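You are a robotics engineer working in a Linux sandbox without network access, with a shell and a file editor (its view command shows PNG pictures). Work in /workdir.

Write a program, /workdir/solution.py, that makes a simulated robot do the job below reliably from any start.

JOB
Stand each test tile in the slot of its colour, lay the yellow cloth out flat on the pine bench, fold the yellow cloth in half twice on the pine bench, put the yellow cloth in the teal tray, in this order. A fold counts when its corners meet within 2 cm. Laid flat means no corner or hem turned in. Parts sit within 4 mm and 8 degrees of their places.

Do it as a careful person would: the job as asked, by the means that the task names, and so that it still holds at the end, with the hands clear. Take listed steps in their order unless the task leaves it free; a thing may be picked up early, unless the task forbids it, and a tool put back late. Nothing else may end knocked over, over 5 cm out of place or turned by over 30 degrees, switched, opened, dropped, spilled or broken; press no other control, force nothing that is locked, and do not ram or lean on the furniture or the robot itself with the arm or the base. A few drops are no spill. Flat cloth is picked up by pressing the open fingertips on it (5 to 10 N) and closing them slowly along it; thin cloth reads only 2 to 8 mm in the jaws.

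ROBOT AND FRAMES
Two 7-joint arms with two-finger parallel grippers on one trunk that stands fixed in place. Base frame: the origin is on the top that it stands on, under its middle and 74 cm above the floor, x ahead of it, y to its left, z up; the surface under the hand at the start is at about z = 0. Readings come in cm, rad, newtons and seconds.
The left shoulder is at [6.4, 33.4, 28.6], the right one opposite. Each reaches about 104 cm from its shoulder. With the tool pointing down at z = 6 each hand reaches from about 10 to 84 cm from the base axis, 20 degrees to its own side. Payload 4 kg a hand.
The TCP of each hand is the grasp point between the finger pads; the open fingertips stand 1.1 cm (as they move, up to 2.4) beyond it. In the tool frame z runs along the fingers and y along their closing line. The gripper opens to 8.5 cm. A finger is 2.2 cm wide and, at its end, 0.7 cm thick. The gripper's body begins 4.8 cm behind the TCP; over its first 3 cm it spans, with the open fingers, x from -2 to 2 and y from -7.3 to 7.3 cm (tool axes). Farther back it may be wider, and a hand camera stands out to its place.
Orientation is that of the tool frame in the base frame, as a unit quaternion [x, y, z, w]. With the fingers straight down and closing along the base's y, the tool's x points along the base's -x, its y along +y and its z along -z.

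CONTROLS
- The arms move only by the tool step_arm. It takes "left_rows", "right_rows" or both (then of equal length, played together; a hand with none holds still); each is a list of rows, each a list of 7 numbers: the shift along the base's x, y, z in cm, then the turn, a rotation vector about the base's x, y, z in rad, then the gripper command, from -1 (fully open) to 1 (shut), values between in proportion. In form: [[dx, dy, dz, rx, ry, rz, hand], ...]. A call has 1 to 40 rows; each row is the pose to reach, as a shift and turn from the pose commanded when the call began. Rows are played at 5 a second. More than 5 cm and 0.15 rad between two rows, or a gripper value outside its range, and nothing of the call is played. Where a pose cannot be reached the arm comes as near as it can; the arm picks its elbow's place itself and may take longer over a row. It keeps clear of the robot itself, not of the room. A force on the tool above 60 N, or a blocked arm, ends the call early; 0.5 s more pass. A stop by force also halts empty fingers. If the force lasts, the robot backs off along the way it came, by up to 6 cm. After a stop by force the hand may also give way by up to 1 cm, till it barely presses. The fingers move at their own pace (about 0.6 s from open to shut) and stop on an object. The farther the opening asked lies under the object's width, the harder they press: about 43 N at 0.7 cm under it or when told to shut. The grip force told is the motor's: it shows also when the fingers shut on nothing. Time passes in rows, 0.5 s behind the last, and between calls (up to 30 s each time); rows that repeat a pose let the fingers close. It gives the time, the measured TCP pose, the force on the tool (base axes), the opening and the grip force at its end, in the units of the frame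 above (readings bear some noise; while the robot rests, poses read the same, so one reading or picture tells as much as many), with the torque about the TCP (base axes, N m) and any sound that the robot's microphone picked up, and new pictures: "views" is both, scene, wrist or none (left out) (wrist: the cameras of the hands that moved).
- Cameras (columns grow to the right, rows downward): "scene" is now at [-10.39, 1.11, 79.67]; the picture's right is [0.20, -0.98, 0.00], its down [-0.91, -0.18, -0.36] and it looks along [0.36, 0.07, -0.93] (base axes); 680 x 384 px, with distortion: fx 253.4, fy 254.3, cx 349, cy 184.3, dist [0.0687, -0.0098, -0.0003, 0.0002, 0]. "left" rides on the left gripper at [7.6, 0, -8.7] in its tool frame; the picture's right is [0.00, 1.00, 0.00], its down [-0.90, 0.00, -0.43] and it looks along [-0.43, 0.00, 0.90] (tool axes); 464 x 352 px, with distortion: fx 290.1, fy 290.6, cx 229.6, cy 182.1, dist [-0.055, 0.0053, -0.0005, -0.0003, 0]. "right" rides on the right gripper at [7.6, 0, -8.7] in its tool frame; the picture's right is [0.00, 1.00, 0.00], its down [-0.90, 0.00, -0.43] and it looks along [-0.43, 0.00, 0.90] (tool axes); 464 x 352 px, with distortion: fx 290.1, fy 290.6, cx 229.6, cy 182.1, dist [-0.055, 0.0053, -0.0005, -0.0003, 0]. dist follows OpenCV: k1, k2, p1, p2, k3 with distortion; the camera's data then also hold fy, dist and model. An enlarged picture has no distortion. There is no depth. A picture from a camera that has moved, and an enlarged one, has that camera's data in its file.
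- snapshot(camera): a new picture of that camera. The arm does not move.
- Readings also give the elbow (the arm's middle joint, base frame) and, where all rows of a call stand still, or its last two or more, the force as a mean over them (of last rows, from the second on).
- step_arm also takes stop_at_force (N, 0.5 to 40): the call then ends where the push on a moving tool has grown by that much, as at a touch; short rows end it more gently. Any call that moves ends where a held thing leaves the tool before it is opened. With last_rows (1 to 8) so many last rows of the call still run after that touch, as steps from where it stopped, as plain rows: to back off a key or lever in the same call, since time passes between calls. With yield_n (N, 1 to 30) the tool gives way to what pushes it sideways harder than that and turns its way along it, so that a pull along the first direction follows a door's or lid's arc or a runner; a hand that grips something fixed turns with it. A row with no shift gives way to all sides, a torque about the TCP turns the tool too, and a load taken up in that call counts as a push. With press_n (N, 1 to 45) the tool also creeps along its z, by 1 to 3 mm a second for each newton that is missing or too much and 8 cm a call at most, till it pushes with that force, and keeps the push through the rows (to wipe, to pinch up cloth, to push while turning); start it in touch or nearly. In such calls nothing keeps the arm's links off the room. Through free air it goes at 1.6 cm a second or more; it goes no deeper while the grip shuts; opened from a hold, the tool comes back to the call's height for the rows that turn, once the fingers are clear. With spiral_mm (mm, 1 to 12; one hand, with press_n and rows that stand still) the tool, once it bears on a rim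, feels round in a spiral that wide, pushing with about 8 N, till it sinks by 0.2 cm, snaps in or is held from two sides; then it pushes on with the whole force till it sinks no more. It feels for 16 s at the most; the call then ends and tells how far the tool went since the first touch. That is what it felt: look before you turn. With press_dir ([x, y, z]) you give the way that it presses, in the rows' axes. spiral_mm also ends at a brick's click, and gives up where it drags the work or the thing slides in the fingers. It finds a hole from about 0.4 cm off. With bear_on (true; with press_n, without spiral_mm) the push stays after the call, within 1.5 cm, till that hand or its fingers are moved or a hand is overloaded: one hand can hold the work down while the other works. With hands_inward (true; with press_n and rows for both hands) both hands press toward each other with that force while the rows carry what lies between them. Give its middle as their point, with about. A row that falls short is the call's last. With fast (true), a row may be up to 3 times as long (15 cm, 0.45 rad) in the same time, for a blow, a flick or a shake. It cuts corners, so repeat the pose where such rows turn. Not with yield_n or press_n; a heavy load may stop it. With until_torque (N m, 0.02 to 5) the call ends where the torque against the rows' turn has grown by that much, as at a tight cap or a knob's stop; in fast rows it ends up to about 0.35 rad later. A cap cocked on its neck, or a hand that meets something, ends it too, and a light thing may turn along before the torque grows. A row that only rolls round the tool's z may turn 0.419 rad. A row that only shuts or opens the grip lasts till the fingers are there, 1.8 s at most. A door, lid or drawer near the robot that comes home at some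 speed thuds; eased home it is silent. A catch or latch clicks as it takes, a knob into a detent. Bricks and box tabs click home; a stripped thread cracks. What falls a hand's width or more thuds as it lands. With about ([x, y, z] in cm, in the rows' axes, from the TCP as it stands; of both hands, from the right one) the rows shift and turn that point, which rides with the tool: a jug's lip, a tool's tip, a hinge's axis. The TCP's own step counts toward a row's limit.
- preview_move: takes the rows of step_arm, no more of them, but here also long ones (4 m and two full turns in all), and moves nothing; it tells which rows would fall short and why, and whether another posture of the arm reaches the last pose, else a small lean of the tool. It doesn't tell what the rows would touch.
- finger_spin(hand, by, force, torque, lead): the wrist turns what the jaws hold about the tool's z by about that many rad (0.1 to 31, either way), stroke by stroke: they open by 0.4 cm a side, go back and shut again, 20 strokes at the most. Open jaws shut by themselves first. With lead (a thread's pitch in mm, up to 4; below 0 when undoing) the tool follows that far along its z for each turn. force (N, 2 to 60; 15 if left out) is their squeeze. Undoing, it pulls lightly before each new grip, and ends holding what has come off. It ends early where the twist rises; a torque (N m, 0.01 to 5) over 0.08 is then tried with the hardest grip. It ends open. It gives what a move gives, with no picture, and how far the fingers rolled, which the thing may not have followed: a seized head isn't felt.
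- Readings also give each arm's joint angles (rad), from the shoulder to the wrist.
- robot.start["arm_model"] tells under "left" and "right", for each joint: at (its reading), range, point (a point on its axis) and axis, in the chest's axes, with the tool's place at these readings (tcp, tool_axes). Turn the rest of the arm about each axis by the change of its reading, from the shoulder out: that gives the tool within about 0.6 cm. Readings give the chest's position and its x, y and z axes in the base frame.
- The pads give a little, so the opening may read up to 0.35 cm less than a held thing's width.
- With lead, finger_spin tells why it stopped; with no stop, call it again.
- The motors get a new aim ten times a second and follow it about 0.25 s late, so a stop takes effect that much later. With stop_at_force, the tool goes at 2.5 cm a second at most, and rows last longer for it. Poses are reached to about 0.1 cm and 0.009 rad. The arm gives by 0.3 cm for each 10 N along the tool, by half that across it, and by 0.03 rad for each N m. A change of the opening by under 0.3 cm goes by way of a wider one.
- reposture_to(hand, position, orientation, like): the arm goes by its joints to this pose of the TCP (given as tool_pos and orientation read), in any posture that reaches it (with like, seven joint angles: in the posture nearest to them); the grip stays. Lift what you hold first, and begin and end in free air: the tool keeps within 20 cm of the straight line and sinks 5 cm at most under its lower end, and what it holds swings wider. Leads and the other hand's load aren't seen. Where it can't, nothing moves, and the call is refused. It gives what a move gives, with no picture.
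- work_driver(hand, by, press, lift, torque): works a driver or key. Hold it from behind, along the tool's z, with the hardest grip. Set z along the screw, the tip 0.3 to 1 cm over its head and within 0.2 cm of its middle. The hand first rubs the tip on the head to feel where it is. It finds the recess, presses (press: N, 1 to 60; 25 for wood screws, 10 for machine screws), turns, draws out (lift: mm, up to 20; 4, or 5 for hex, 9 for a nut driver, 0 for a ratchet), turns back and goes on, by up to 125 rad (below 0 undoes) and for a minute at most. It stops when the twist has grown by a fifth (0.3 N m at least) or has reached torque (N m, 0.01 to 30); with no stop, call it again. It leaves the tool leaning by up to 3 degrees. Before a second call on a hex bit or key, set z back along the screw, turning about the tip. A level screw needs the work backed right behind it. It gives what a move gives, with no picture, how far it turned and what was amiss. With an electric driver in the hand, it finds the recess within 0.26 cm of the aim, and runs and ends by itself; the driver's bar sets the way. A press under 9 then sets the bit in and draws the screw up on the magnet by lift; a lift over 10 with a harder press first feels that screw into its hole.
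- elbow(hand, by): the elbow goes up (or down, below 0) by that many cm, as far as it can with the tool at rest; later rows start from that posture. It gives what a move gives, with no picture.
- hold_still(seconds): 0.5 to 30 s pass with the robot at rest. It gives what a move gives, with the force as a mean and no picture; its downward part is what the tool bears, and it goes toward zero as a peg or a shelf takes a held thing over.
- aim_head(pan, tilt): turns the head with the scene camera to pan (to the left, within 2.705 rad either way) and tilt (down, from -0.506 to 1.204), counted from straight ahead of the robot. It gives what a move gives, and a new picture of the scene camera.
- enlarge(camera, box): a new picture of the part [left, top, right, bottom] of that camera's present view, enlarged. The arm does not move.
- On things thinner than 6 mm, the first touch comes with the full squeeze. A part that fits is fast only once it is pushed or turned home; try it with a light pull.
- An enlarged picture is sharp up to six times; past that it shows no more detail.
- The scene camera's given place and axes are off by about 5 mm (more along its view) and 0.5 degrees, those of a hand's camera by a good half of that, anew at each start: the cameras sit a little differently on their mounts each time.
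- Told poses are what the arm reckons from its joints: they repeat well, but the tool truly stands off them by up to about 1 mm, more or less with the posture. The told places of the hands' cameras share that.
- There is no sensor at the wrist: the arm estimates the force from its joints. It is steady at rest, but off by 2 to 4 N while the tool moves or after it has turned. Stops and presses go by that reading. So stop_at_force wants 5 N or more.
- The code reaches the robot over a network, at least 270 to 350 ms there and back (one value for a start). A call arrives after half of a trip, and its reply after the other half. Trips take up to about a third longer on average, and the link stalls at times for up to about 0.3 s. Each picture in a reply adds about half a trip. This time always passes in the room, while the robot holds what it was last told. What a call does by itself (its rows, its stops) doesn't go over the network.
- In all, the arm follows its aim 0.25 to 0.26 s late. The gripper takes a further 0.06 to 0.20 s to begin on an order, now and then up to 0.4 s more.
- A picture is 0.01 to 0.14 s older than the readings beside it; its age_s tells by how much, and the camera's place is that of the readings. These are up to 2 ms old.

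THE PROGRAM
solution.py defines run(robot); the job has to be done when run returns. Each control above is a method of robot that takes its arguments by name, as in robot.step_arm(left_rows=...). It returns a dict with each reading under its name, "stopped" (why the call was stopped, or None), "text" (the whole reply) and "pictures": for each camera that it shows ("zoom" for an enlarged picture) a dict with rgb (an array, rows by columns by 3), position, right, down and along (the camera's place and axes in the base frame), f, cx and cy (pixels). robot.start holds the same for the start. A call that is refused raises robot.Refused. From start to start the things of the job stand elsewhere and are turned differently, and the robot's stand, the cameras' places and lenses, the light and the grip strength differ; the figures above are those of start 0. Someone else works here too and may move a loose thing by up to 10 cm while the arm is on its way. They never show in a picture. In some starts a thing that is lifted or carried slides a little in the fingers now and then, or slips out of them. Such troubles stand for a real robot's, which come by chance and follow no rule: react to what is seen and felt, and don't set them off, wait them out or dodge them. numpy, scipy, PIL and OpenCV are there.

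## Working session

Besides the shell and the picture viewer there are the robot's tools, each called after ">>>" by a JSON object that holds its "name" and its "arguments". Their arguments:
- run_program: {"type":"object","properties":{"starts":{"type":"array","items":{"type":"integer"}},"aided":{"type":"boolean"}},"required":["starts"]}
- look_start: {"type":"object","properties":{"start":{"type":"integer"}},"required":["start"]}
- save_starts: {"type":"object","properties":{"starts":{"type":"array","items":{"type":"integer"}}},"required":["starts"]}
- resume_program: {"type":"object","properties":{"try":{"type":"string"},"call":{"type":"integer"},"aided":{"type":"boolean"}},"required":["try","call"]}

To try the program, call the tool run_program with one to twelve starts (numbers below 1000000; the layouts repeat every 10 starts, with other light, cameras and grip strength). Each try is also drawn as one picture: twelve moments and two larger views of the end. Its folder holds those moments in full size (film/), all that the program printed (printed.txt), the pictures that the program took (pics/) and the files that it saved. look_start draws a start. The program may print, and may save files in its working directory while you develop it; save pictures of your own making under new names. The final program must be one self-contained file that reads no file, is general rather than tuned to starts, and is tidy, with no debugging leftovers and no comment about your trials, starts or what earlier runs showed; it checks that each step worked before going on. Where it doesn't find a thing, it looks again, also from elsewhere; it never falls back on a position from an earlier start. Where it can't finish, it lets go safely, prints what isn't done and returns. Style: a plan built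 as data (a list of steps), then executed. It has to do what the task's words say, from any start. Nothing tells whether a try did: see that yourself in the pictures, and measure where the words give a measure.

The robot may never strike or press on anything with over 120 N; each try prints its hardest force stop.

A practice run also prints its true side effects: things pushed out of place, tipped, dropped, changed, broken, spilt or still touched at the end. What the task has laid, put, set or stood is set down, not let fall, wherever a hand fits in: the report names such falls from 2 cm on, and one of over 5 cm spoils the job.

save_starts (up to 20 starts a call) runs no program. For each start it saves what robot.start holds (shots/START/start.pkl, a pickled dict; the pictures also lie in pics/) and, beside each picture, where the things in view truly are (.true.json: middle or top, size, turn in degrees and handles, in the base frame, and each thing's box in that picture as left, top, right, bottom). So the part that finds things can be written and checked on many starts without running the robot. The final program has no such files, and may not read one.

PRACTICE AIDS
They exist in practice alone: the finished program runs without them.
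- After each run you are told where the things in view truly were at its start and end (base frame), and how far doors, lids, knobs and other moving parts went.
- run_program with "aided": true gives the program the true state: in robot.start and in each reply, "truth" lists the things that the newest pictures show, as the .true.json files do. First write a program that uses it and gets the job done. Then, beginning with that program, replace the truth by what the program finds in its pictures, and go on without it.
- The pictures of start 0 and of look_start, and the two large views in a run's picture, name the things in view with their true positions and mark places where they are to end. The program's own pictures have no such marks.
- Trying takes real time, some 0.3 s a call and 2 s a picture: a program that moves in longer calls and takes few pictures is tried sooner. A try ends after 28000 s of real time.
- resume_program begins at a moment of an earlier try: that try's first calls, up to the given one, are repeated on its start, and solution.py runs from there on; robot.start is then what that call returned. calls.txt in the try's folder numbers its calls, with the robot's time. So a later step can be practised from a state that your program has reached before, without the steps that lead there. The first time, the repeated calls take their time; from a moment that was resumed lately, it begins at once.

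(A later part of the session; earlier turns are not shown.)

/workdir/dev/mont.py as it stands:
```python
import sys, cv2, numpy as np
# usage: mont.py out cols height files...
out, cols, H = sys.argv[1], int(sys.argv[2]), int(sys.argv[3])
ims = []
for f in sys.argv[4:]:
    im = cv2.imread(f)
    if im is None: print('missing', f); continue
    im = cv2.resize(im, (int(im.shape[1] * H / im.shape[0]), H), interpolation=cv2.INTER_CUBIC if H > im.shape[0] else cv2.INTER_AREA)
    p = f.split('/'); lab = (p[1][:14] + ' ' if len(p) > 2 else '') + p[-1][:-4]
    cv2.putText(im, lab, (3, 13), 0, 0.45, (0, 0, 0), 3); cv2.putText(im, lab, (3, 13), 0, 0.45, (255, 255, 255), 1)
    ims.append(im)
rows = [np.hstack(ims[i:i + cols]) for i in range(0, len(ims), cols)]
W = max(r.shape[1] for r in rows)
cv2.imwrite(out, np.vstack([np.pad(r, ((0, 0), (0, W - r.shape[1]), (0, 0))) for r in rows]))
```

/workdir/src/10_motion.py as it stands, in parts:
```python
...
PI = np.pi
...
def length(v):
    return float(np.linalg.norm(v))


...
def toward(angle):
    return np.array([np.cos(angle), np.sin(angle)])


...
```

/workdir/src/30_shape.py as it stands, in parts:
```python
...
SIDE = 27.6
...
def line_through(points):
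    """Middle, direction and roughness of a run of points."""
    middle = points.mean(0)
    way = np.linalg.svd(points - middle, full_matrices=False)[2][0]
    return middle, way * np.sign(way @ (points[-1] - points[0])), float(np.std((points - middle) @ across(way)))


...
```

View /workdir/tmp/m.png

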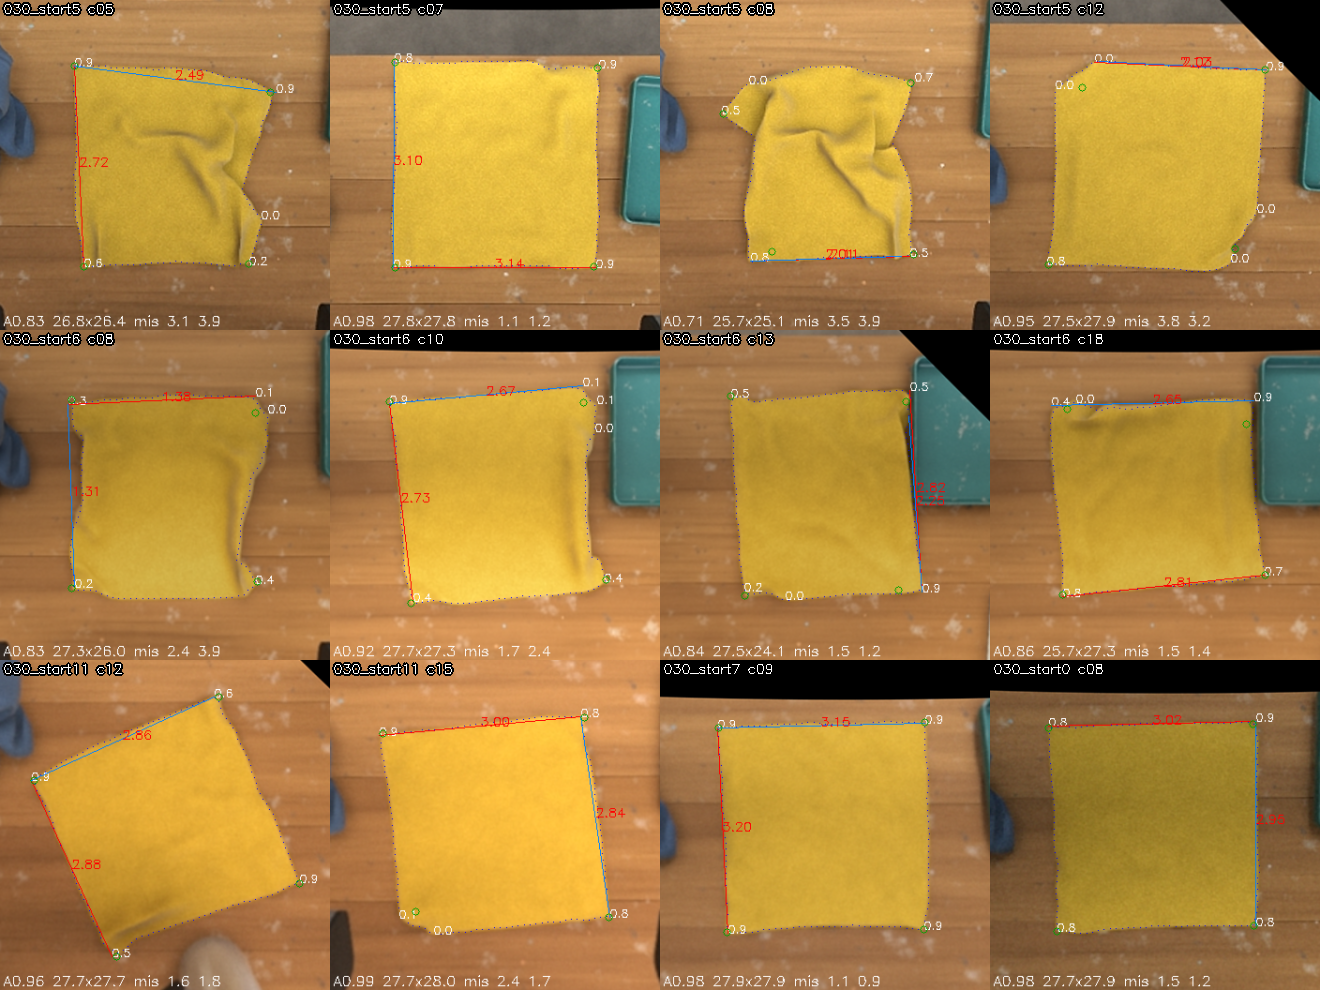

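```bash
cd /workdir; cat dev/collect.py dev/t6.py dev/draw.py; ls -la tmp/looks.pkl; ls runs/030_start0/pics | head; ls runs | wc -l; du -sh runs
```

```text
# gathers (outline patch, true corners) of all cloth looks into tmp/looks.pkl
import glob, json, re, pickle, sys, os
src = ''.join(open(f).read() for f in sorted(glob.glob('/workdir/src/[123]*.py'))); exec(src)
def loadpic(path):
    p = json.load(open(path[:-4] + '.json')); p['rgb'] = cv2.imread(path)[..., ::-1].copy(); p['position'] = np.array(p['position']); p['gap'] = 8.5; return p
out = pickle.load(open('tmp/looks.pkl','rb')) if os.path.exists('tmp/looks.pkl') else []
for d in sys.argv[1:]:
    L = open(d + '/log.txt').read().split('\n'); err = np.zeros(6)
    pics = [(f, np.array(json.load(open(f[:-4] + '.json'))['position'])) for f in sorted(glob.glob(d + '/pics/*right.png'))]
    pics = [p for p in pics if p[1][2] > 50]; used = 0; last=None
    for i, l in enumerate(L):
        if '> camera_error [' in l: err = np.array(eval(l.split('camera_error')[1].split('(')[0]))
        if l.startswith('== cloth'):
            prev = next(x for x in L[i::-1] if x.startswith('#')); m = re.search(r'(\[\[.*\]\])', prev)
            if not m: continue
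            true = np.array(eval(m.group(1))); r = eval(re.search(r' r(\[.*?\])', prev).group(1))
            cam = np.array(r[:3]) + rotation(np.r_[r, 0]).apply([7.6, 0, -11.1]); mid = np.array(re.search(r't \S+ \[(.*?)\]', l).group(1).split(), float)
            for k in range(used, len(pics)):
                if length(pics[k][1] - cam) < 1.5:
                    P = Patch(corrected(loadpic(pics[k][0]), err), 'yellow', mid, 0.2)
                    if P.area > 50 and length(P.rectangle()[0] - mid) < 0.5:
                        used = k + 1
                        if last is None or np.abs(last-true).max()>1: out.append(dict(name=d[5:] + ' ' + l.split()[2], file=pics[k][0], err=err, true=true, outline=P.outline, area=P.area, open=float(l.split('open')[1].split()[0])))
                        last=true
                        break
pickle.dump(out, open('tmp/looks.pkl', 'wb')); print(len(out))
import glob, pickle
exec(''.join(open(f).read() for f in sorted(glob.glob('/workdir/src/[123]*.py'))))
class C: CELL=0.2
D=pickle.load(open('tmp/looks.pkl','rb')); T=[]; rows=[]
for d in D:
    if d['name'].endswith(' 1') and not d['name'].startswith('016_start0'): continue
    c=C(); c.outline=d['outline']; c.area=d['area']; K=corners_of(c); tr=d['true'][:,:2]
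    lab=[(lambda x: int(x.argmin()) if x.min()<2.2 else None)(np.linalg.norm(tr-k.at,axis=1)) for k in K]
    if d['open']<0.7: T+=[(k.trueness,l is not None) for k,l in zip(K,lab)]
    for (a,la),(b,lb) in itertools.permutations(zip(K,lab),2):
        span,way=length(b.at-a.at),unit(b.at-a.at); run=(b.index-a.index)%len(c.outline)*.2
        if not 11<span<30 or run>45 or d['open']>0.7: continue
        inward=(stretch(c,a.index,0,run)-a.at)@across(way)
        good=la is not None and lb is not None and (la-lb)%2==1
        if good or min(a.trueness,b.trueness)>0.3: rows.append((good,d['name'],'span %.0f run %.0f tr %.1f %.1f bulge %.1f conc %.1f cos %.2f %.2f'%(span,run,a.trueness,b.trueness,-inward.min(),inward.max(),a.forward@way,-b.backward@way), la,lb))
T=np.array(T)
for lo,hi in ((0,.05),(.05,.2),(.2,.4),(.4,.6),(.6,.8),(.8,1.01)):
    m=(T[:,0]>=lo)&(T[:,0]<hi); print(lo,hi,m.sum(),T[m,1].mean().round(2))
for r in sorted(rows): print(*r)
def draw_patch(pic, cloth, doubtful=(), true=None, half=25):
    c = cloth.middle; res = 0.125
    X, Y = np.meshgrid(np.arange(c[0] + half, c[0] - half, -res), np.arange(c[1] + half, c[1] - half, -res), indexing='ij')
    uv = project(pic, np.dstack([X, Y, np.full_like(X, 0.2)])).astype(np.float32)
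    im = np.ascontiguousarray(cv2.remap(pic['rgb'], uv[..., 0], uv[..., 1], cv2.INTER_CUBIC)[..., ::-1])
    px = lambda p: (int(round((c[1] + half - p[1]) / res)), int(round((c[0] + half - p[0]) / res)))
    for p in cloth.outline[::4]: im[min(max(px(p)[1], 0), len(im) - 1), min(max(px(p)[0], 0), len(im) - 1)] = (255, 0, 0)
    for k in corners_of(cloth):
        cv2.putText(im, '%.1f' % k.trueness, px(k.at), 0, 0.4, (255, 255, 255), 1)
    for i, (m, _, a, b) in enumerate(pairs_of(cloth, doubtful)[:2]):
        cv2.line(im, px(a.at), px(b.at), (0, 0, 255) if i == 0 else (255, 128, 0), 1); cv2.putText(im, '%.2f' % m, px((a.at + b.at) / 2), 0, 0.45, (0, 0, 255), 1)
    for i, p in enumerate(true if true is not None else []): cv2.circle(im, px(p), 4, (0, 160, 0), 1)
    r = cloth.rectangle()
    cv2.putText(im, 'A%.2f %.1fx%.1f mis %.1f %.1f %s' % (cloth.area / SIDE ** 2, *r[2], *misfit(cloth), '' if cloth.whole else 'CUT'), (3, len(im) - 5), 0, 0.5, (255, 255, 255), 1)
    return im
-rw-r--r-- 1 agent agent 1218268 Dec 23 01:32 tmp/looks.pkl
000_left.json
000_left.png
000_right.json
000_right.png
000_scene.json
000_scene.png
001_left.json
001_left.png
001_right.json
001_right.png
84
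1.3G	runs
```

```bash
cd /workdir; mv tmp/looks.pkl tmp/looks_old.pkl; time python3 dev/collect.py runs/030_start* runs/019_start* 2>&1 | tail -3
cat > dev/t10.py <<'E'
import glob, pickle
exec(''.join(open(f).read() for f in sorted(glob.glob('/workdir/src/[123]*.py'))))
def quad(o):
    m,s,deg=cv2.minAreaRect(o.astype(np.float32)); a=np.radians(deg)
    idx=[int((o@toward(a+PI/4+k*PI/2)).argmax()) for k in range(4)]
    n=len(o); lines=[]
    for i,j in zip(idx,np.roll(idx,-1)):
        run=(j-i)%n; pts=o[(i+np.arange(int(run*.12),int(run*.88)))%n]
        lines.append(line_through(pts))
    C=[];short=[]
    for k in range(4):
        (a,u,_),(b,v,_)=lines[k-1],lines[k]
        c=a+u*np.linalg.solve(np.c_[u,-v],b-a)[0]; C.append(c); short.append(np.linalg.norm(o-c,axis=1).min())
    return o[idx],np.array(C),short,[l[2] for l in lines]
rows=[]
for d in pickle.load(open('tmp/looks.pkl','rb')):
    if d['open']<0.9: continue
    T=d['true']; E,C,short,rough=quad(d['outline'])
    ts=np.linalg.norm(T-np.roll(T,1,0),axis=1); es=np.linalg.norm(E-np.roll(E,1,0),axis=1)
    tsx=np.linalg.norm((T-np.roll(T,1,0))[:,:2],axis=1)
    defect=(SIDE-(tsx+np.roll(tsx,-1))/2).max()
    ed=[length(E[0]-E[2]),length(E[1]-E[3])]
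    rows.append((defect,'%-15s open %.2f def %.1f z %.1f | A %.3f side %.1f diag %.1f %.1f short %.1f rough %.2f'%(d['name'],d['open'],defect,T[:,2].max(),d['area']/SIDE**2,es.min(),min(ed),max(ed),max(short),max(rough))))
for r in sorted(rows): print(r[1])
E
python3 dev/t10.py
```

```text
272
019_start1 9    open 0.98 def 0.3 z 0.4 | A 1.002 side 26.9 diag 37.8 38.8 short 0.5 rough 0.10
019_start0 7    open 1.00 def 0.3 z 0.3 | A 0.997 side 26.9 diag 38.2 38.5 short 0.4 rough 0.09
030_start8 13   open 0.98 def 0.8 z 0.7 | A 0.974 side 26.3 diag 37.3 38.4 short 0.5 rough 0.11
030_start7 9    open 0.98 def 0.8 z 0.4 | A 0.983 side 26.1 diag 37.7 38.2 short 0.7 rough 0.15
030_start9 11   open 0.97 def 0.8 z 0.6 | A 0.981 side 26.4 diag 37.7 37.8 short 0.8 rough 0.21
030_start1 11   open 0.98 def 0.9 z 1.6 | A 0.987 side 26.3 diag 37.5 38.2 short 0.7 rough 0.12
019_start0 6    open 0.98 def 1.0 z 0.3 | A 0.976 side 26.1 diag 37.6 37.8 short 0.5 rough 0.17
030_start10 9   open 0.98 def 1.0 z 0.1 | A 0.985 side 26.2 diag 37.0 37.8 short 0.7 rough 0.10
030_start2 7    open 0.96 def 1.0 z 0.7 | A 0.967 side 26.1 diag 37.5 37.7 short 0.6 rough 0.14
030_start0 8    open 0.98 def 1.0 z 1.0 | A 0.980 side 26.1 diag 37.6 37.8 short 0.5 rough 0.16
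030_start5 7    open 0.97 def 1.0 z 0.7 | A 0.979 side 26.4 diag 37.7 37.7 short 0.6 rough 0.27
030_start3 13   open 0.97 def 1.1 z 0.5 | A 0.981 side 25.7 diag 37.5 38.1 short 0.7 rough 0.13
030_start8 10   open 0.98 def 1.1 z 0.5 | A 0.960 side 26.0 diag 37.3 37.9 short 0.9 rough 0.37
030_start4 11   open 0.99 def 1.1 z 0.3 | A 0.997 side 26.0 diag 37.6 37.8 short 0.6 rough 0.12
030_start7 8    open 0.96 def 1.1 z 0.3 | A 0.950 side 26.1 diag 37.0 37.8 short 0.7 rough 0.37
019_start1 8    open 0.97 def 1.1 z 0.4 | A 0.981 side 25.4 diag 37.6 38.2 short 0.7 rough 0.11
030_start3 16   open 0.96 def 1.2 z 0.4 | A 0.975 side 25.9 diag 37.7 37.8 short 0.8 rough 0.11
030_start0 11   open 0.98 def 1.2 z 1.1 | A 0.980 side 26.0 diag 37.3 37.5 short 0.8 rough 0.11
019_start6 12   open 0.98 def 1.2 z 1.4 | A 0.970 side 25.9 diag 37.8 37.9 short 0.5 rough 0.10
030_start8 9    open 0.95 def 1.2 z 0.7 | A 0.942 side 25.9 diag 37.1 37.5 short 0.7 rough 0.38
030_start3 12   open 0.96 def 1.3 z 0.6 | A 0.973 side 26.2 diag 36.7 38.1 short 0.8 rough 0.14
030_start0 7    open 0.97 def 1.3 z 1.0 | A 0.956 side 25.8 diag 37.2 37.3 short 0.6 rough 0.37
030_start8 12   open 0.94 def 1.4 z 0.5 | A 0.946 side 25.6 diag 37.1 37.5 short 0.9 rough 0.33
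019_start3 11   open 0.97 def 1.5 z 2.0 | A 0.972 side 25.8 diag 37.0 37.5 short 1.1 rough 0.11
030_start11 11  open 0.96 def 1.5 z 0.4 | A 0.958 side 25.4 diag 36.4 37.5 short 0.8 rough 0.14
030_start4 10   open 0.96 def 1.6 z 0.3 | A 0.960 side 25.6 diag 36.9 37.3 short 0.8 rough 0.45
030_start1 10   open 0.97 def 1.6 z 2.2 | A 0.981 side 25.8 diag 36.7 37.9 short 1.3 rough 0.14
030_start8 8    open 0.90 def 1.8 z 0.8 | A 0.906 side 25.4 diag 36.2 36.8 short 0.6 rough 0.32
030_start3 15   open 0.93 def 1.8 z 0.4 | A 0.934 side 25.1 diag 36.9 37.1 short 1.2 rough 0.20
030_start10 8   open 0.97 def 1.9 z 0.1 | A 0.982 side 24.1 diag 36.6 36.8 short 1.7 rough 0.12
019_start3 8    open 0.98 def 1.9 z 1.6 | A 0.985 side 25.1 diag 36.9 37.7 short 1.4 rough 0.09
030_start5 6    open 0.93 def 2.0 z 1.1 | A 0.934 side 24.8 diag 36.3 37.4 short 0.8 rough 0.53
019_start6 11   open 0.92 def 2.2 z 1.9 | A 0.916 side 24.8 diag 36.4 37.4 short 0.7 rough 0.17
019_start3 10   open 0.95 def 2.2 z 1.6 | A 0.957 side 24.9 diag 36.4 37.2 short 1.5 rough 0.17
019_start3 7    open 0.98 def 2.2 z 1.5 | A 0.979 side 24.7 diag 36.1 38.0 short 2.0 rough 0.10
019_start4 7    open 0.98 def 2.4 z 0.2 | A 0.988 side 25.2 diag 37.2 37.3 short 1.6 rough 0.14
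030_start9 8    open 0.93 def 2.4 z 0.2 | A 0.938 side 24.9 diag 36.4 37.7 short 0.5 rough 0.25
030_start0 9    open 0.92 def 2.5 z 1.0 | A 0.929 side 24.9 diag 36.3 36.6 short 1.0 rough 0.30
030_start11 15  open 0.98 def 2.6 z 0.4 | A 0.985 side 24.9 diag 35.8 38.4 short 1.9 rough 0.16
030_start6 10   open 0.93 def 2.8 z 0.7 | A 0.923 side 25.5 diag 36.1 37.1 short 1.2 rough 0.52
019_start4 6    open 0.98 def 2.9 z 0.2 | A 0.975 side 24.8 diag 36.9 37.3 short 1.9 rough 0.14
030_start11 14  open 0.97 def 3.2 z 0.2 | A 0.973 side 24.3 diag 35.1 38.2 short 2.2 rough 0.21
030_start1 9    open 0.91 def 3.2 z 2.2 | A 0.916 side 24.1 diag 34.2 36.7 short 1.9 rough 0.17
030_start10 7   open 0.90 def 3.3 z 0.1 | A 0.910 side 23.5 diag 35.0 35.4 short 1.8 rough 0.28
030_start3 14   open 0.92 def 3.3 z 0.2 | A 0.921 side 23.0 diag 35.2 36.1 short 1.5 rough 0.30
030_start9 10   open 0.90 def 3.3 z 0.1 | A 0.920 side 23.6 diag 34.7 36.5 short 1.1 rough 0.29
030_start3 11   open 0.92 def 3.4 z 0.6 | A 0.930 side 23.9 diag 34.9 36.5 short 2.0 rough 0.15
030_start5 12   open 0.94 def 3.4 z 0.3 | A 0.951 side 23.7 diag 33.0 38.3 short 2.7 rough 0.43
030_start10 6   open 0.96 def 3.4 z 0.1 | A 0.958 side 23.3 diag 36.2 36.6 short 1.3 rough 0.45
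019_start5 11   open 0.97 def 3.4 z 0.1 | A 0.971 side 24.1 diag 34.9 38.6 short 2.3 rough 0.11
019_start5 10   open 0.96 def 3.4 z 0.1 | A 0.961 side 23.6 diag 34.3 38.2 short 2.7 rough 0.14
030_start11 19  open 0.96 def 3.5 z 0.3 | A 0.974 side 23.6 diag 35.3 38.5 short 2.1 rough 0.38
030_start6 9    open 0.90 def 3.6 z 0.7 | A 0.893 side 23.8 diag 35.2 36.2 short 1.3 rough 0.58
019_start3 9    open 0.90 def 3.6 z 1.6 | A 0.898 side 21.9 diag 34.7 35.4 short 2.5 rough 0.48
030_start5 11   open 0.94 def 3.7 z 0.3 | A 0.946 side 23.0 diag 32.4 38.4 short 3.0 rough 0.53
019_start4 10   open 0.92 def 3.7 z 0.3 | A 0.920 side 24.0 diag 35.8 36.9 short 1.6 rough 0.10
030_start0 10   open 0.90 def 3.8 z 1.1 | A 0.914 side 22.7 diag 34.3 36.6 short 1.6 rough 0.31
030_start11 18  open 0.95 def 3.9 z 0.2 | A 0.958 side 23.4 diag 34.5 37.8 short 2.4 rough 0.44
019_start5 8    open 0.97 def 4.0 z 0.1 | A 0.978 side 22.9 diag 35.9 37.0 short 2.6 rough 0.14
030_start4 8    open 0.95 def 4.0 z 0.2 | A 0.948 side 22.5 diag 34.6 37.3 short 1.9 rough 0.15
019_start4 9    open 0.92 def 4.0 z 0.2 | A 0.926 side 24.2 diag 35.4 35.8 short 2.4 rough 0.38
019_start5 7    open 0.97 def 4.1 z 0.1 | A 0.957 side 23.5 diag 34.9 37.1 short 2.7 rough 0.16
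030_start11 13  open 0.92 def 4.3 z 0.3 | A 0.917 side 22.4 diag 32.9 36.7 short 2.5 rough 0.26
019_start9 12   open 0.96 def 4.5 z 1.0 | A 0.951 side 23.0 diag 35.3 37.9 short 1.6 rough 0.35
030_start7 6    open 0.93 def 4.6 z 0.7 | A 0.930 side 23.0 diag 35.0 38.3 short 1.1 rough 0.17
030_start9 7    open 0.92 def 4.8 z 0.3 | A 0.912 side 23.2 diag 35.3 35.3 short 2.4 rough 0.47
030_start10 5   open 0.92 def 4.9 z 0.1 | A 0.909 side 22.9 diag 35.4 35.5 short 1.2 rough 0.52
030_start6 17   open 0.91 def 5.0 z 0.1 | A 0.909 side 23.2 diag 35.4 36.3 short 2.4 rough 0.20
019_start9 11   open 0.91 def 5.0 z 1.0 | A 0.922 side 22.4 diag 35.0 37.0 short 1.3 rough 0.31
019_start5 9    open 0.90 def 5.2 z 0.3 | A 0.898 side 23.5 diag 33.3 36.1 short 3.3 rough 0.28
real	0m19.123s
user	0m16.807s
sys	0m2.664s
```

```bash
cd /workdir; grep -E "spread_cloth/tug|== cloth" runs/030_start6/log.txt | sed -n '8,26p' | sed 's/, /,/g; s/spread_cloth.//' | cut -c1-235; grep -E "STOP" runs/030_start5/log.txt | cut -c1-420
```

```text
== cloth 8 t 218.7 [ 33.2 -12.5] [27.3 26. ] misfit [2.4 3.9] open 0.84 sides [24.6,22.5,24.7,25.1] diag 34.6 33.9 z [0.1,0.1,0.1,0.1]
#75 224.8 tug l[22.26,-1.22,0.64,3.14,0.0,0.0] g0.00 F6 r[21.38,-21.58,0.87,3.14,0.2,0.15] g0.00 F-1 [[46.1,0.4,0.1],[44.4,-24.1,0.1],[22.2,-25.6,0.6],[20.9,0.4,0.1]] 
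#76 228.3 tug l[18.19,0.25,0.23,3.15,-0.01,-0.0] g0.00 F6 r[18.02,-24.94,0.49,3.14,0.31,0.24] g0.00 F6 [[43.4,-2.3,0.1],[41.7,-26.7,0.1],[18.1,-29.1,0.6],[17.1,-2.5,0.1]] 
#77 229.6 tug l[18.15,0.31,8.13,3.15,-0.01,0.0] g0.00 F4 r[17.87,-25.01,7.94,3.14,0.32,0.24] g0.00 F-2 [[43.4,-2.3,0.1],[41.7,-26.7,0.1],[18.2,-28.9,0.7],[17.1,-2.5,0.1]] 
== cloth 9 t 233.2 [ 30.1 -15.4] [27.4 26.8] misfit [2.2 2.6] open 0.90 sides [24.5,23.6,26.4,26.3] diag 36.6 34.5 z [0.1,0.1,0.7,0.1]
#80 239.4 tug l[41.59,-3.71,0.59,3.14,0.0,0.0] g0.00 F6 r[42.16,-25.56,0.59,3.15,0.01,-0.0] g0.00 F-0 [[43.4,-2.3,0.1],[41.7,-26.7,0.1],[18.2,-28.9,0.7],[17.1,-2.5,0.1]] 
#81 244.3 tug l[50.37,-2.81,0.13,3.14,0.0,0.0] g0.00 F7 r[50.34,-27.98,0.06,3.14,-0.0,-0.0] g0.00 F7 [[49.6,-3.0,0.0],[49.9,-29.3,0.0],[26.0,-32.2,0.7],[22.7,-6.2,0.1]] 
#82 245.7 tug l[50.37,-2.74,8.2,3.14,0.0,0.0] g0.00 F5 r[50.24,-28.08,7.9,3.14,-0.0,0.0] g0.00 F-1 [[49.7,-3.3,0.1],[49.6,-29.2,0.1],[26.0,-32.2,0.7],[22.8,-6.2,0.1]] 
== cloth 10 t 249.7 [ 37. -18.] [27.7 27.3] misfit [1.7 2.4] open 0.93 sides [25.9,23.8,26.2,27.1] diag 37.4 35.3 z [0.1,0.1,0.7,0.1]
== cloth 11 t 277.4 [ 40.5 -14.9] [27.  24.2] misfit [2. 2.] open 0.81 sides [21.1,22.7,20.6,27.0] diag 32.9 31.9 z [0.1,0.1,0.1,0.1]
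#95 283.5 tug l[50.58,-4.21,0.6,3.14,-0.0,0.0] g0.00 F6 r[52.68,-23.29,0.57,3.14,0.0,0.0] g0.00 F1 [[53.1,-2.7,0.1],[51.6,-24.3,0.1],[28.9,-25.1,0.1],[26.5,-4.6,0.1]] 
#96 287.1 tug l[54.18,-0.83,0.23,3.15,0.0,0.0] g0.00 F5 r[56.59,-25.9,0.05,3.14,-0.01,-0.0] g0.00 F8 [[55.4,-2.6,0.1],[56.1,-27.5,0.0],[31.9,-26.6,0.1],[28.5,-6.9,0.1]] 
#97 289.1 tug l[54.14,-0.85,8.16,3.15,0.0,-0.0] g0.00 F6 r[56.6,-26.07,7.83,3.14,-0.01,-0.0] g0.00 F-1 [[55.4,-2.6,0.1],[56.0,-27.4,0.1],[31.9,-26.6,0.1],[28.5,-6.9,0.1]] 
== cloth 12 t 293.9 [ 43.4 -17.1] [27.5 26.1] misfit [2.4 2.3] open 0.87 sides [24.8,24.1,20.0,27.2] diag 33.6 34.3 z [0.1,0.1,0.1,0.1]
#100 299.7 tug l[30.4,-7.92,0.64,3.14,-0.0,0.0] g0.00 F7 r[32.79,-28.13,0.59,3.14,0.0,-0.0] g0.00 F-1 [[55.4,-2.6,0.1],[56.0,-27.4,0.1],[31.9,-26.8,0.1],[28.5,-6.9,0.1]] 
#101 304.6 tug l[21.63,-7.3,0.17,3.14,-0.0,0.0] g0.00 F6 r[25.14,-32.35,0.42,3.15,0.24,0.01] g0.00 F6 [[50.2,-8.6,0.1],[49.5,-31.9,0.2],[24.2,-31.1,0.1],[23.6,-10.5,0.1]] 
#102 306.0 tug l[21.58,-7.29,8.2,3.14,-0.0,0.0] g0.00 F6 r[25.05,-32.37,7.95,3.14,0.24,0.02] g0.00 F-1 [[50.2,-8.6,0.1],[49.4,-31.9,0.2],[24.3,-31.0,0.1],[23.6,-10.4,0.1]] 
== cloth 13 t 313.5 [ 37.  -21.3] [27.5 24.1] misfit [1.5 1.2] open 0.84 sides [23.3,25.1,20.6,26.7] diag 34.2 33.6 z [0.1,0.2,0.1,0.1]
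== cloth 14 t 323.4 [ 37.  -21.2] [27.5 24.3] misfit [1.5 1.2] open 0.84 sides [23.3,25.1,20.6,26.7] diag 34.2 33.6 z [0.1,0.2,0.1,0.1]
#30 94.9 lay_by_hold/carry l[18.11, 2.54, 32.14, 0.78, 0.45, 0.0] g0.20 F0 r[17.99, -26.99, 32.07, 3.17, 0.45, -0.0] g0.29 F1 [[13.2, -13.5, 20.3], [17.2, -30.6, 28.1], [22.4, -15.8, 19.2], [16.6, 3.6, 31.2]] STOP stopped in row 16 (right hand): the force on the tool changed by as much as was asked; the commanded pose now lies on the row's line, as far along as the tool got
#39 119.2 spread_cloth/pinch l[49.36, -2.22, 0.65, 2.28, 0.0, 0.01] g0.23 F-0 r[37.18, -13.46, 0.96, 2.14, 0.0, -0.0] g0.23 F2 [[35.3, -13.0, 0.1], [49.8, -31.8, 0.1], [46.7, -17.3, 0.1], [49.5, 0.1, 0.1]] STOP stopped in row 5 (left hand): the arm was blocked (arm near the other arm); the commanded pose is now the measured one
#47 145.7 spread_cloth/tug l[20.86, -0.18, 0.18, 3.17, -0.01, 0.0] g0.00 F1 r[19.82, -22.45, 0.39, 3.17, 0.25, 0.18] g0.00 F-0 [[18.6, -25.5, 0.2], [43.5, -25.5, 1.1], [46.1, 0.6, 0.1], [19.0, 1.4, 0.1]] STOP stopped in row 11 (left hand): the arm was blocked (forearm on the other arm); the commanded pose is now the measured one
```

```bash
cd /workdir; for n in 7 0; do awk '/RES flat/,/RES fold1/' runs/030_start$n/log.txt | grep -E "^#|==" | sed 's/, /,/g' | cut -c1-230; done;  R=runs/030_start; python3 dev/mont.py tmp/m.png 4 330 ${R}7/c11.png ${R}0/c13.png ${R}2/c09.png ${R}10/c11.png ${R}7/c13.png ${R}0/c15.png ${R}2/c11.png ${R}10/c13.png
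```

```text
#65 201.1 find/look l[43.03,18.15,21.96,3.14,0.0,-0.0] g4.00 F2 r[32.85,-13.81,41.19,3.14,-0.3,0.0] g8.53 F0 [[51.9,0.5,0.1],[52.6,-27.0,0.4],[25.0,-26.9,0.1],[24.6,-0.7,0.1]] 
== cloth 10 t 201.1 [ 38.7 -13.7] [27.8 27.9] misfit [1.1 1. ] open 0.98 sides [27.5,27.6,26.2,27.3] diag 38.4 38.4 z [0.1,0.4,0.1,0.1]
#66 205.5 fold/hover l[38.33,-1.62,8.26,1.6,0.0,-0.0] g4.48 F2 r[39.03,-25.77,8.16,1.6,0.0,0.0] g4.52 F2  
#67 207.5 fold/pinch l[38.41,-1.64,0.22,1.59,-0.0,0.0] g4.48 F2 r[38.93,-25.77,0.25,1.6,0.0,0.0] g4.52 F2 [[51.9,0.5,0.1],[52.6,-27.0,0.4],[25.0,-26.9,0.1],[24.6,-0.7,0.1]] 
#68 216.3 fold/pinch l[38.38,-1.74,0.15,1.6,-0.0,0.0] g0.24 F8 r[39.1,-25.77,0.14,1.59,-0.0,-0.0] g0.24 F8 [[50.0,0.4,0.1],[50.8,-27.2,0.4],[27.2,-27.5,0.1],[26.7,-0.4,0.1]] 
#69 218.1 fold/pinch l[38.31,-1.55,1.99,1.6,-0.0,0.0] g0.24 F2 r[39.07,-25.68,2.09,1.59,-0.01,-0.0] g0.24 F1 [[49.9,0.4,0.1],[50.6,-27.1,0.4],[27.3,-27.2,0.1],[26.7,-0.6,0.1]] 
#70 222.4 lay_by_crease/carry l[25.77,-9.31,15.0,2.45,0.0,0.0] g0.24 F2 r[44.22,-24.78,15.02,2.44,0.0,0.0] g0.24 F0 [[24.3,-8.3,3.0],[46.1,-24.8,3.0],[45.3,-26.0,2.8],[24.7,-8.7,2.9]] 
#71 226.4 lay_by_crease/carry l[34.66,1.56,1.0,2.45,0.0,0.0] g0.24 F1 r[53.2,-13.98,1.05,2.45,-0.0,-0.01] g0.24 F1 [[26.2,-6.0,0.1],[48.6,-21.3,0.1],[46.5,-24.2,0.1],[26.0,-6.9,0.1]] 
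#72 228.9 lay_by_crease/release l[36.27,3.47,6.07,2.45,0.0,0.0] g4.52 F2 r[54.74,-12.13,6.04,2.45,-0.0,-0.01] g4.48 F1 [[26.2,-6.0,0.1],[48.6,-21.3,0.1],[46.4,-24.0,0.1],[26.0,-6.9,0.1]] 
#73 232.5 find/look l[43.0,22.19,22.0,2.44,-0.0,0.0] g4.00 F2 r[36.78,-5.57,41.16,2.35,-0.21,0.22] g8.53 F2 [[26.2,-6.0,0.1],[48.6,-21.3,0.1],[46.4,-24.0,0.1],[26.0,-6.9,0.1]] 
== cloth 11 t 232.5 [ 40.9 -10.3] [28.1 14.2] misfit [1.  1.5] open 0.51 sides [27.1,3.5,26.6,0.9] diag 27.1 26.8 z [0.1,0.1,0.1,0.1]
#87 257.6 find/look l[42.97,20.43,22.04,3.14,0.0,-0.0] g4.03 F1 r[27.96,-11.55,41.12,3.14,-0.3,-0.0] g8.52 F-1 [[17.5,-25.7,0.1],[15.9,1.2,0.2],[42.4,2.6,0.1],[44.3,-23.6,1.1]] 
== cloth 12 t 257.6 [ 30.1 -11.5] [27.7 27.5] misfit [1.  0.7] open 0.98 sides [26.9,26.5,26.3,26.9] diag 37.7 37.7 z [0.1,0.2,0.1,1.1]
#88 262.1 fold/hover l[29.17,0.39,8.23,1.65,0.0,0.0] g4.44 F-1 r[31.01,-23.35,8.24,1.65,-0.0,0.01] g4.49 F-0  
#89 264.3 fold/pinch l[29.2,0.34,0.19,1.65,0.0,-0.0] g4.44 F1 r[30.98,-23.29,0.2,1.65,-0.0,-0.01] g4.49 F1 [[17.5,-25.7,0.1],[15.9,1.2,0.2],[42.4,2.6,0.1],[44.3,-23.6,1.1]] 
#90 277.3 fold/pinch l[29.13,0.15,0.13,1.64,-0.01,0.0] g0.24 F8 r[31.1,-23.32,0.17,1.64,-0.0,0.01] g0.24 F9 [[19.6,-25.8,0.1],[17.8,1.2,0.2],[40.4,2.7,0.2],[42.4,-23.7,1.1]] 
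#91 279.1 fold/pinch l[29.12,0.29,1.97,1.65,-0.01,0.0] g0.24 F-1 r[31.08,-23.39,2.15,1.64,-0.0,0.01] g0.24 F0 [[19.7,-25.5,0.1],[17.9,1.1,0.2],[40.5,2.5,0.2],[42.3,-23.8,1.1]] 
#92 282.8 lay_by_crease/carry l[25.85,-9.51,15.03,2.44,0.0,0.0] g0.24 F-0 r[44.05,-24.74,14.99,2.44,0.0,-0.0] g0.24 F1 [[45.0,-25.5,3.1],[24.1,-9.3,3.4],[25.4,-7.8,3.2],[45.9,-23.9,3.1]] 
#93 286.9 lay_by_crease/carry l[34.95,1.43,0.95,2.45,0.0,0.0] g0.24 F0 r[53.04,-13.88,0.94,2.45,0.0,0.0] g0.19 F0 [[46.8,-23.4,0.9],[26.2,-6.3,0.2],[26.3,-6.1,0.1],[47.5,-21.2,0.1]] 
#94 289.6 lay_by_crease/release l[36.54,3.3,5.95,2.45,-0.0,0.0] g4.51 F0 r[54.63,-11.98,6.02,2.45,0.0,0.01] g4.49 F-1 [[46.7,-23.4,0.9],[26.3,-6.3,0.2],[26.3,-6.1,0.1],[47.5,-21.2,0.1]] 
#95 293.2 find/look l[42.98,22.09,22.08,2.45,0.0,0.0] g4.01 F-1 r[36.71,-5.59,41.1,2.35,-0.21,0.21] g8.52 F1 [[46.7,-23.4,0.9],[26.3,-6.3,0.2],[26.3,-6.1,0.1],[47.5,-21.2,0.1]] 
== cloth 13 t 293.2 [ 40.7 -10.1] [27.7 14. ] misfit [1.1 0.8] open 0.51 sides [26.6,0.2,26.0,2.5] diag 26.8 25.9 z [0.9,0.2,0.1,0.1]
```

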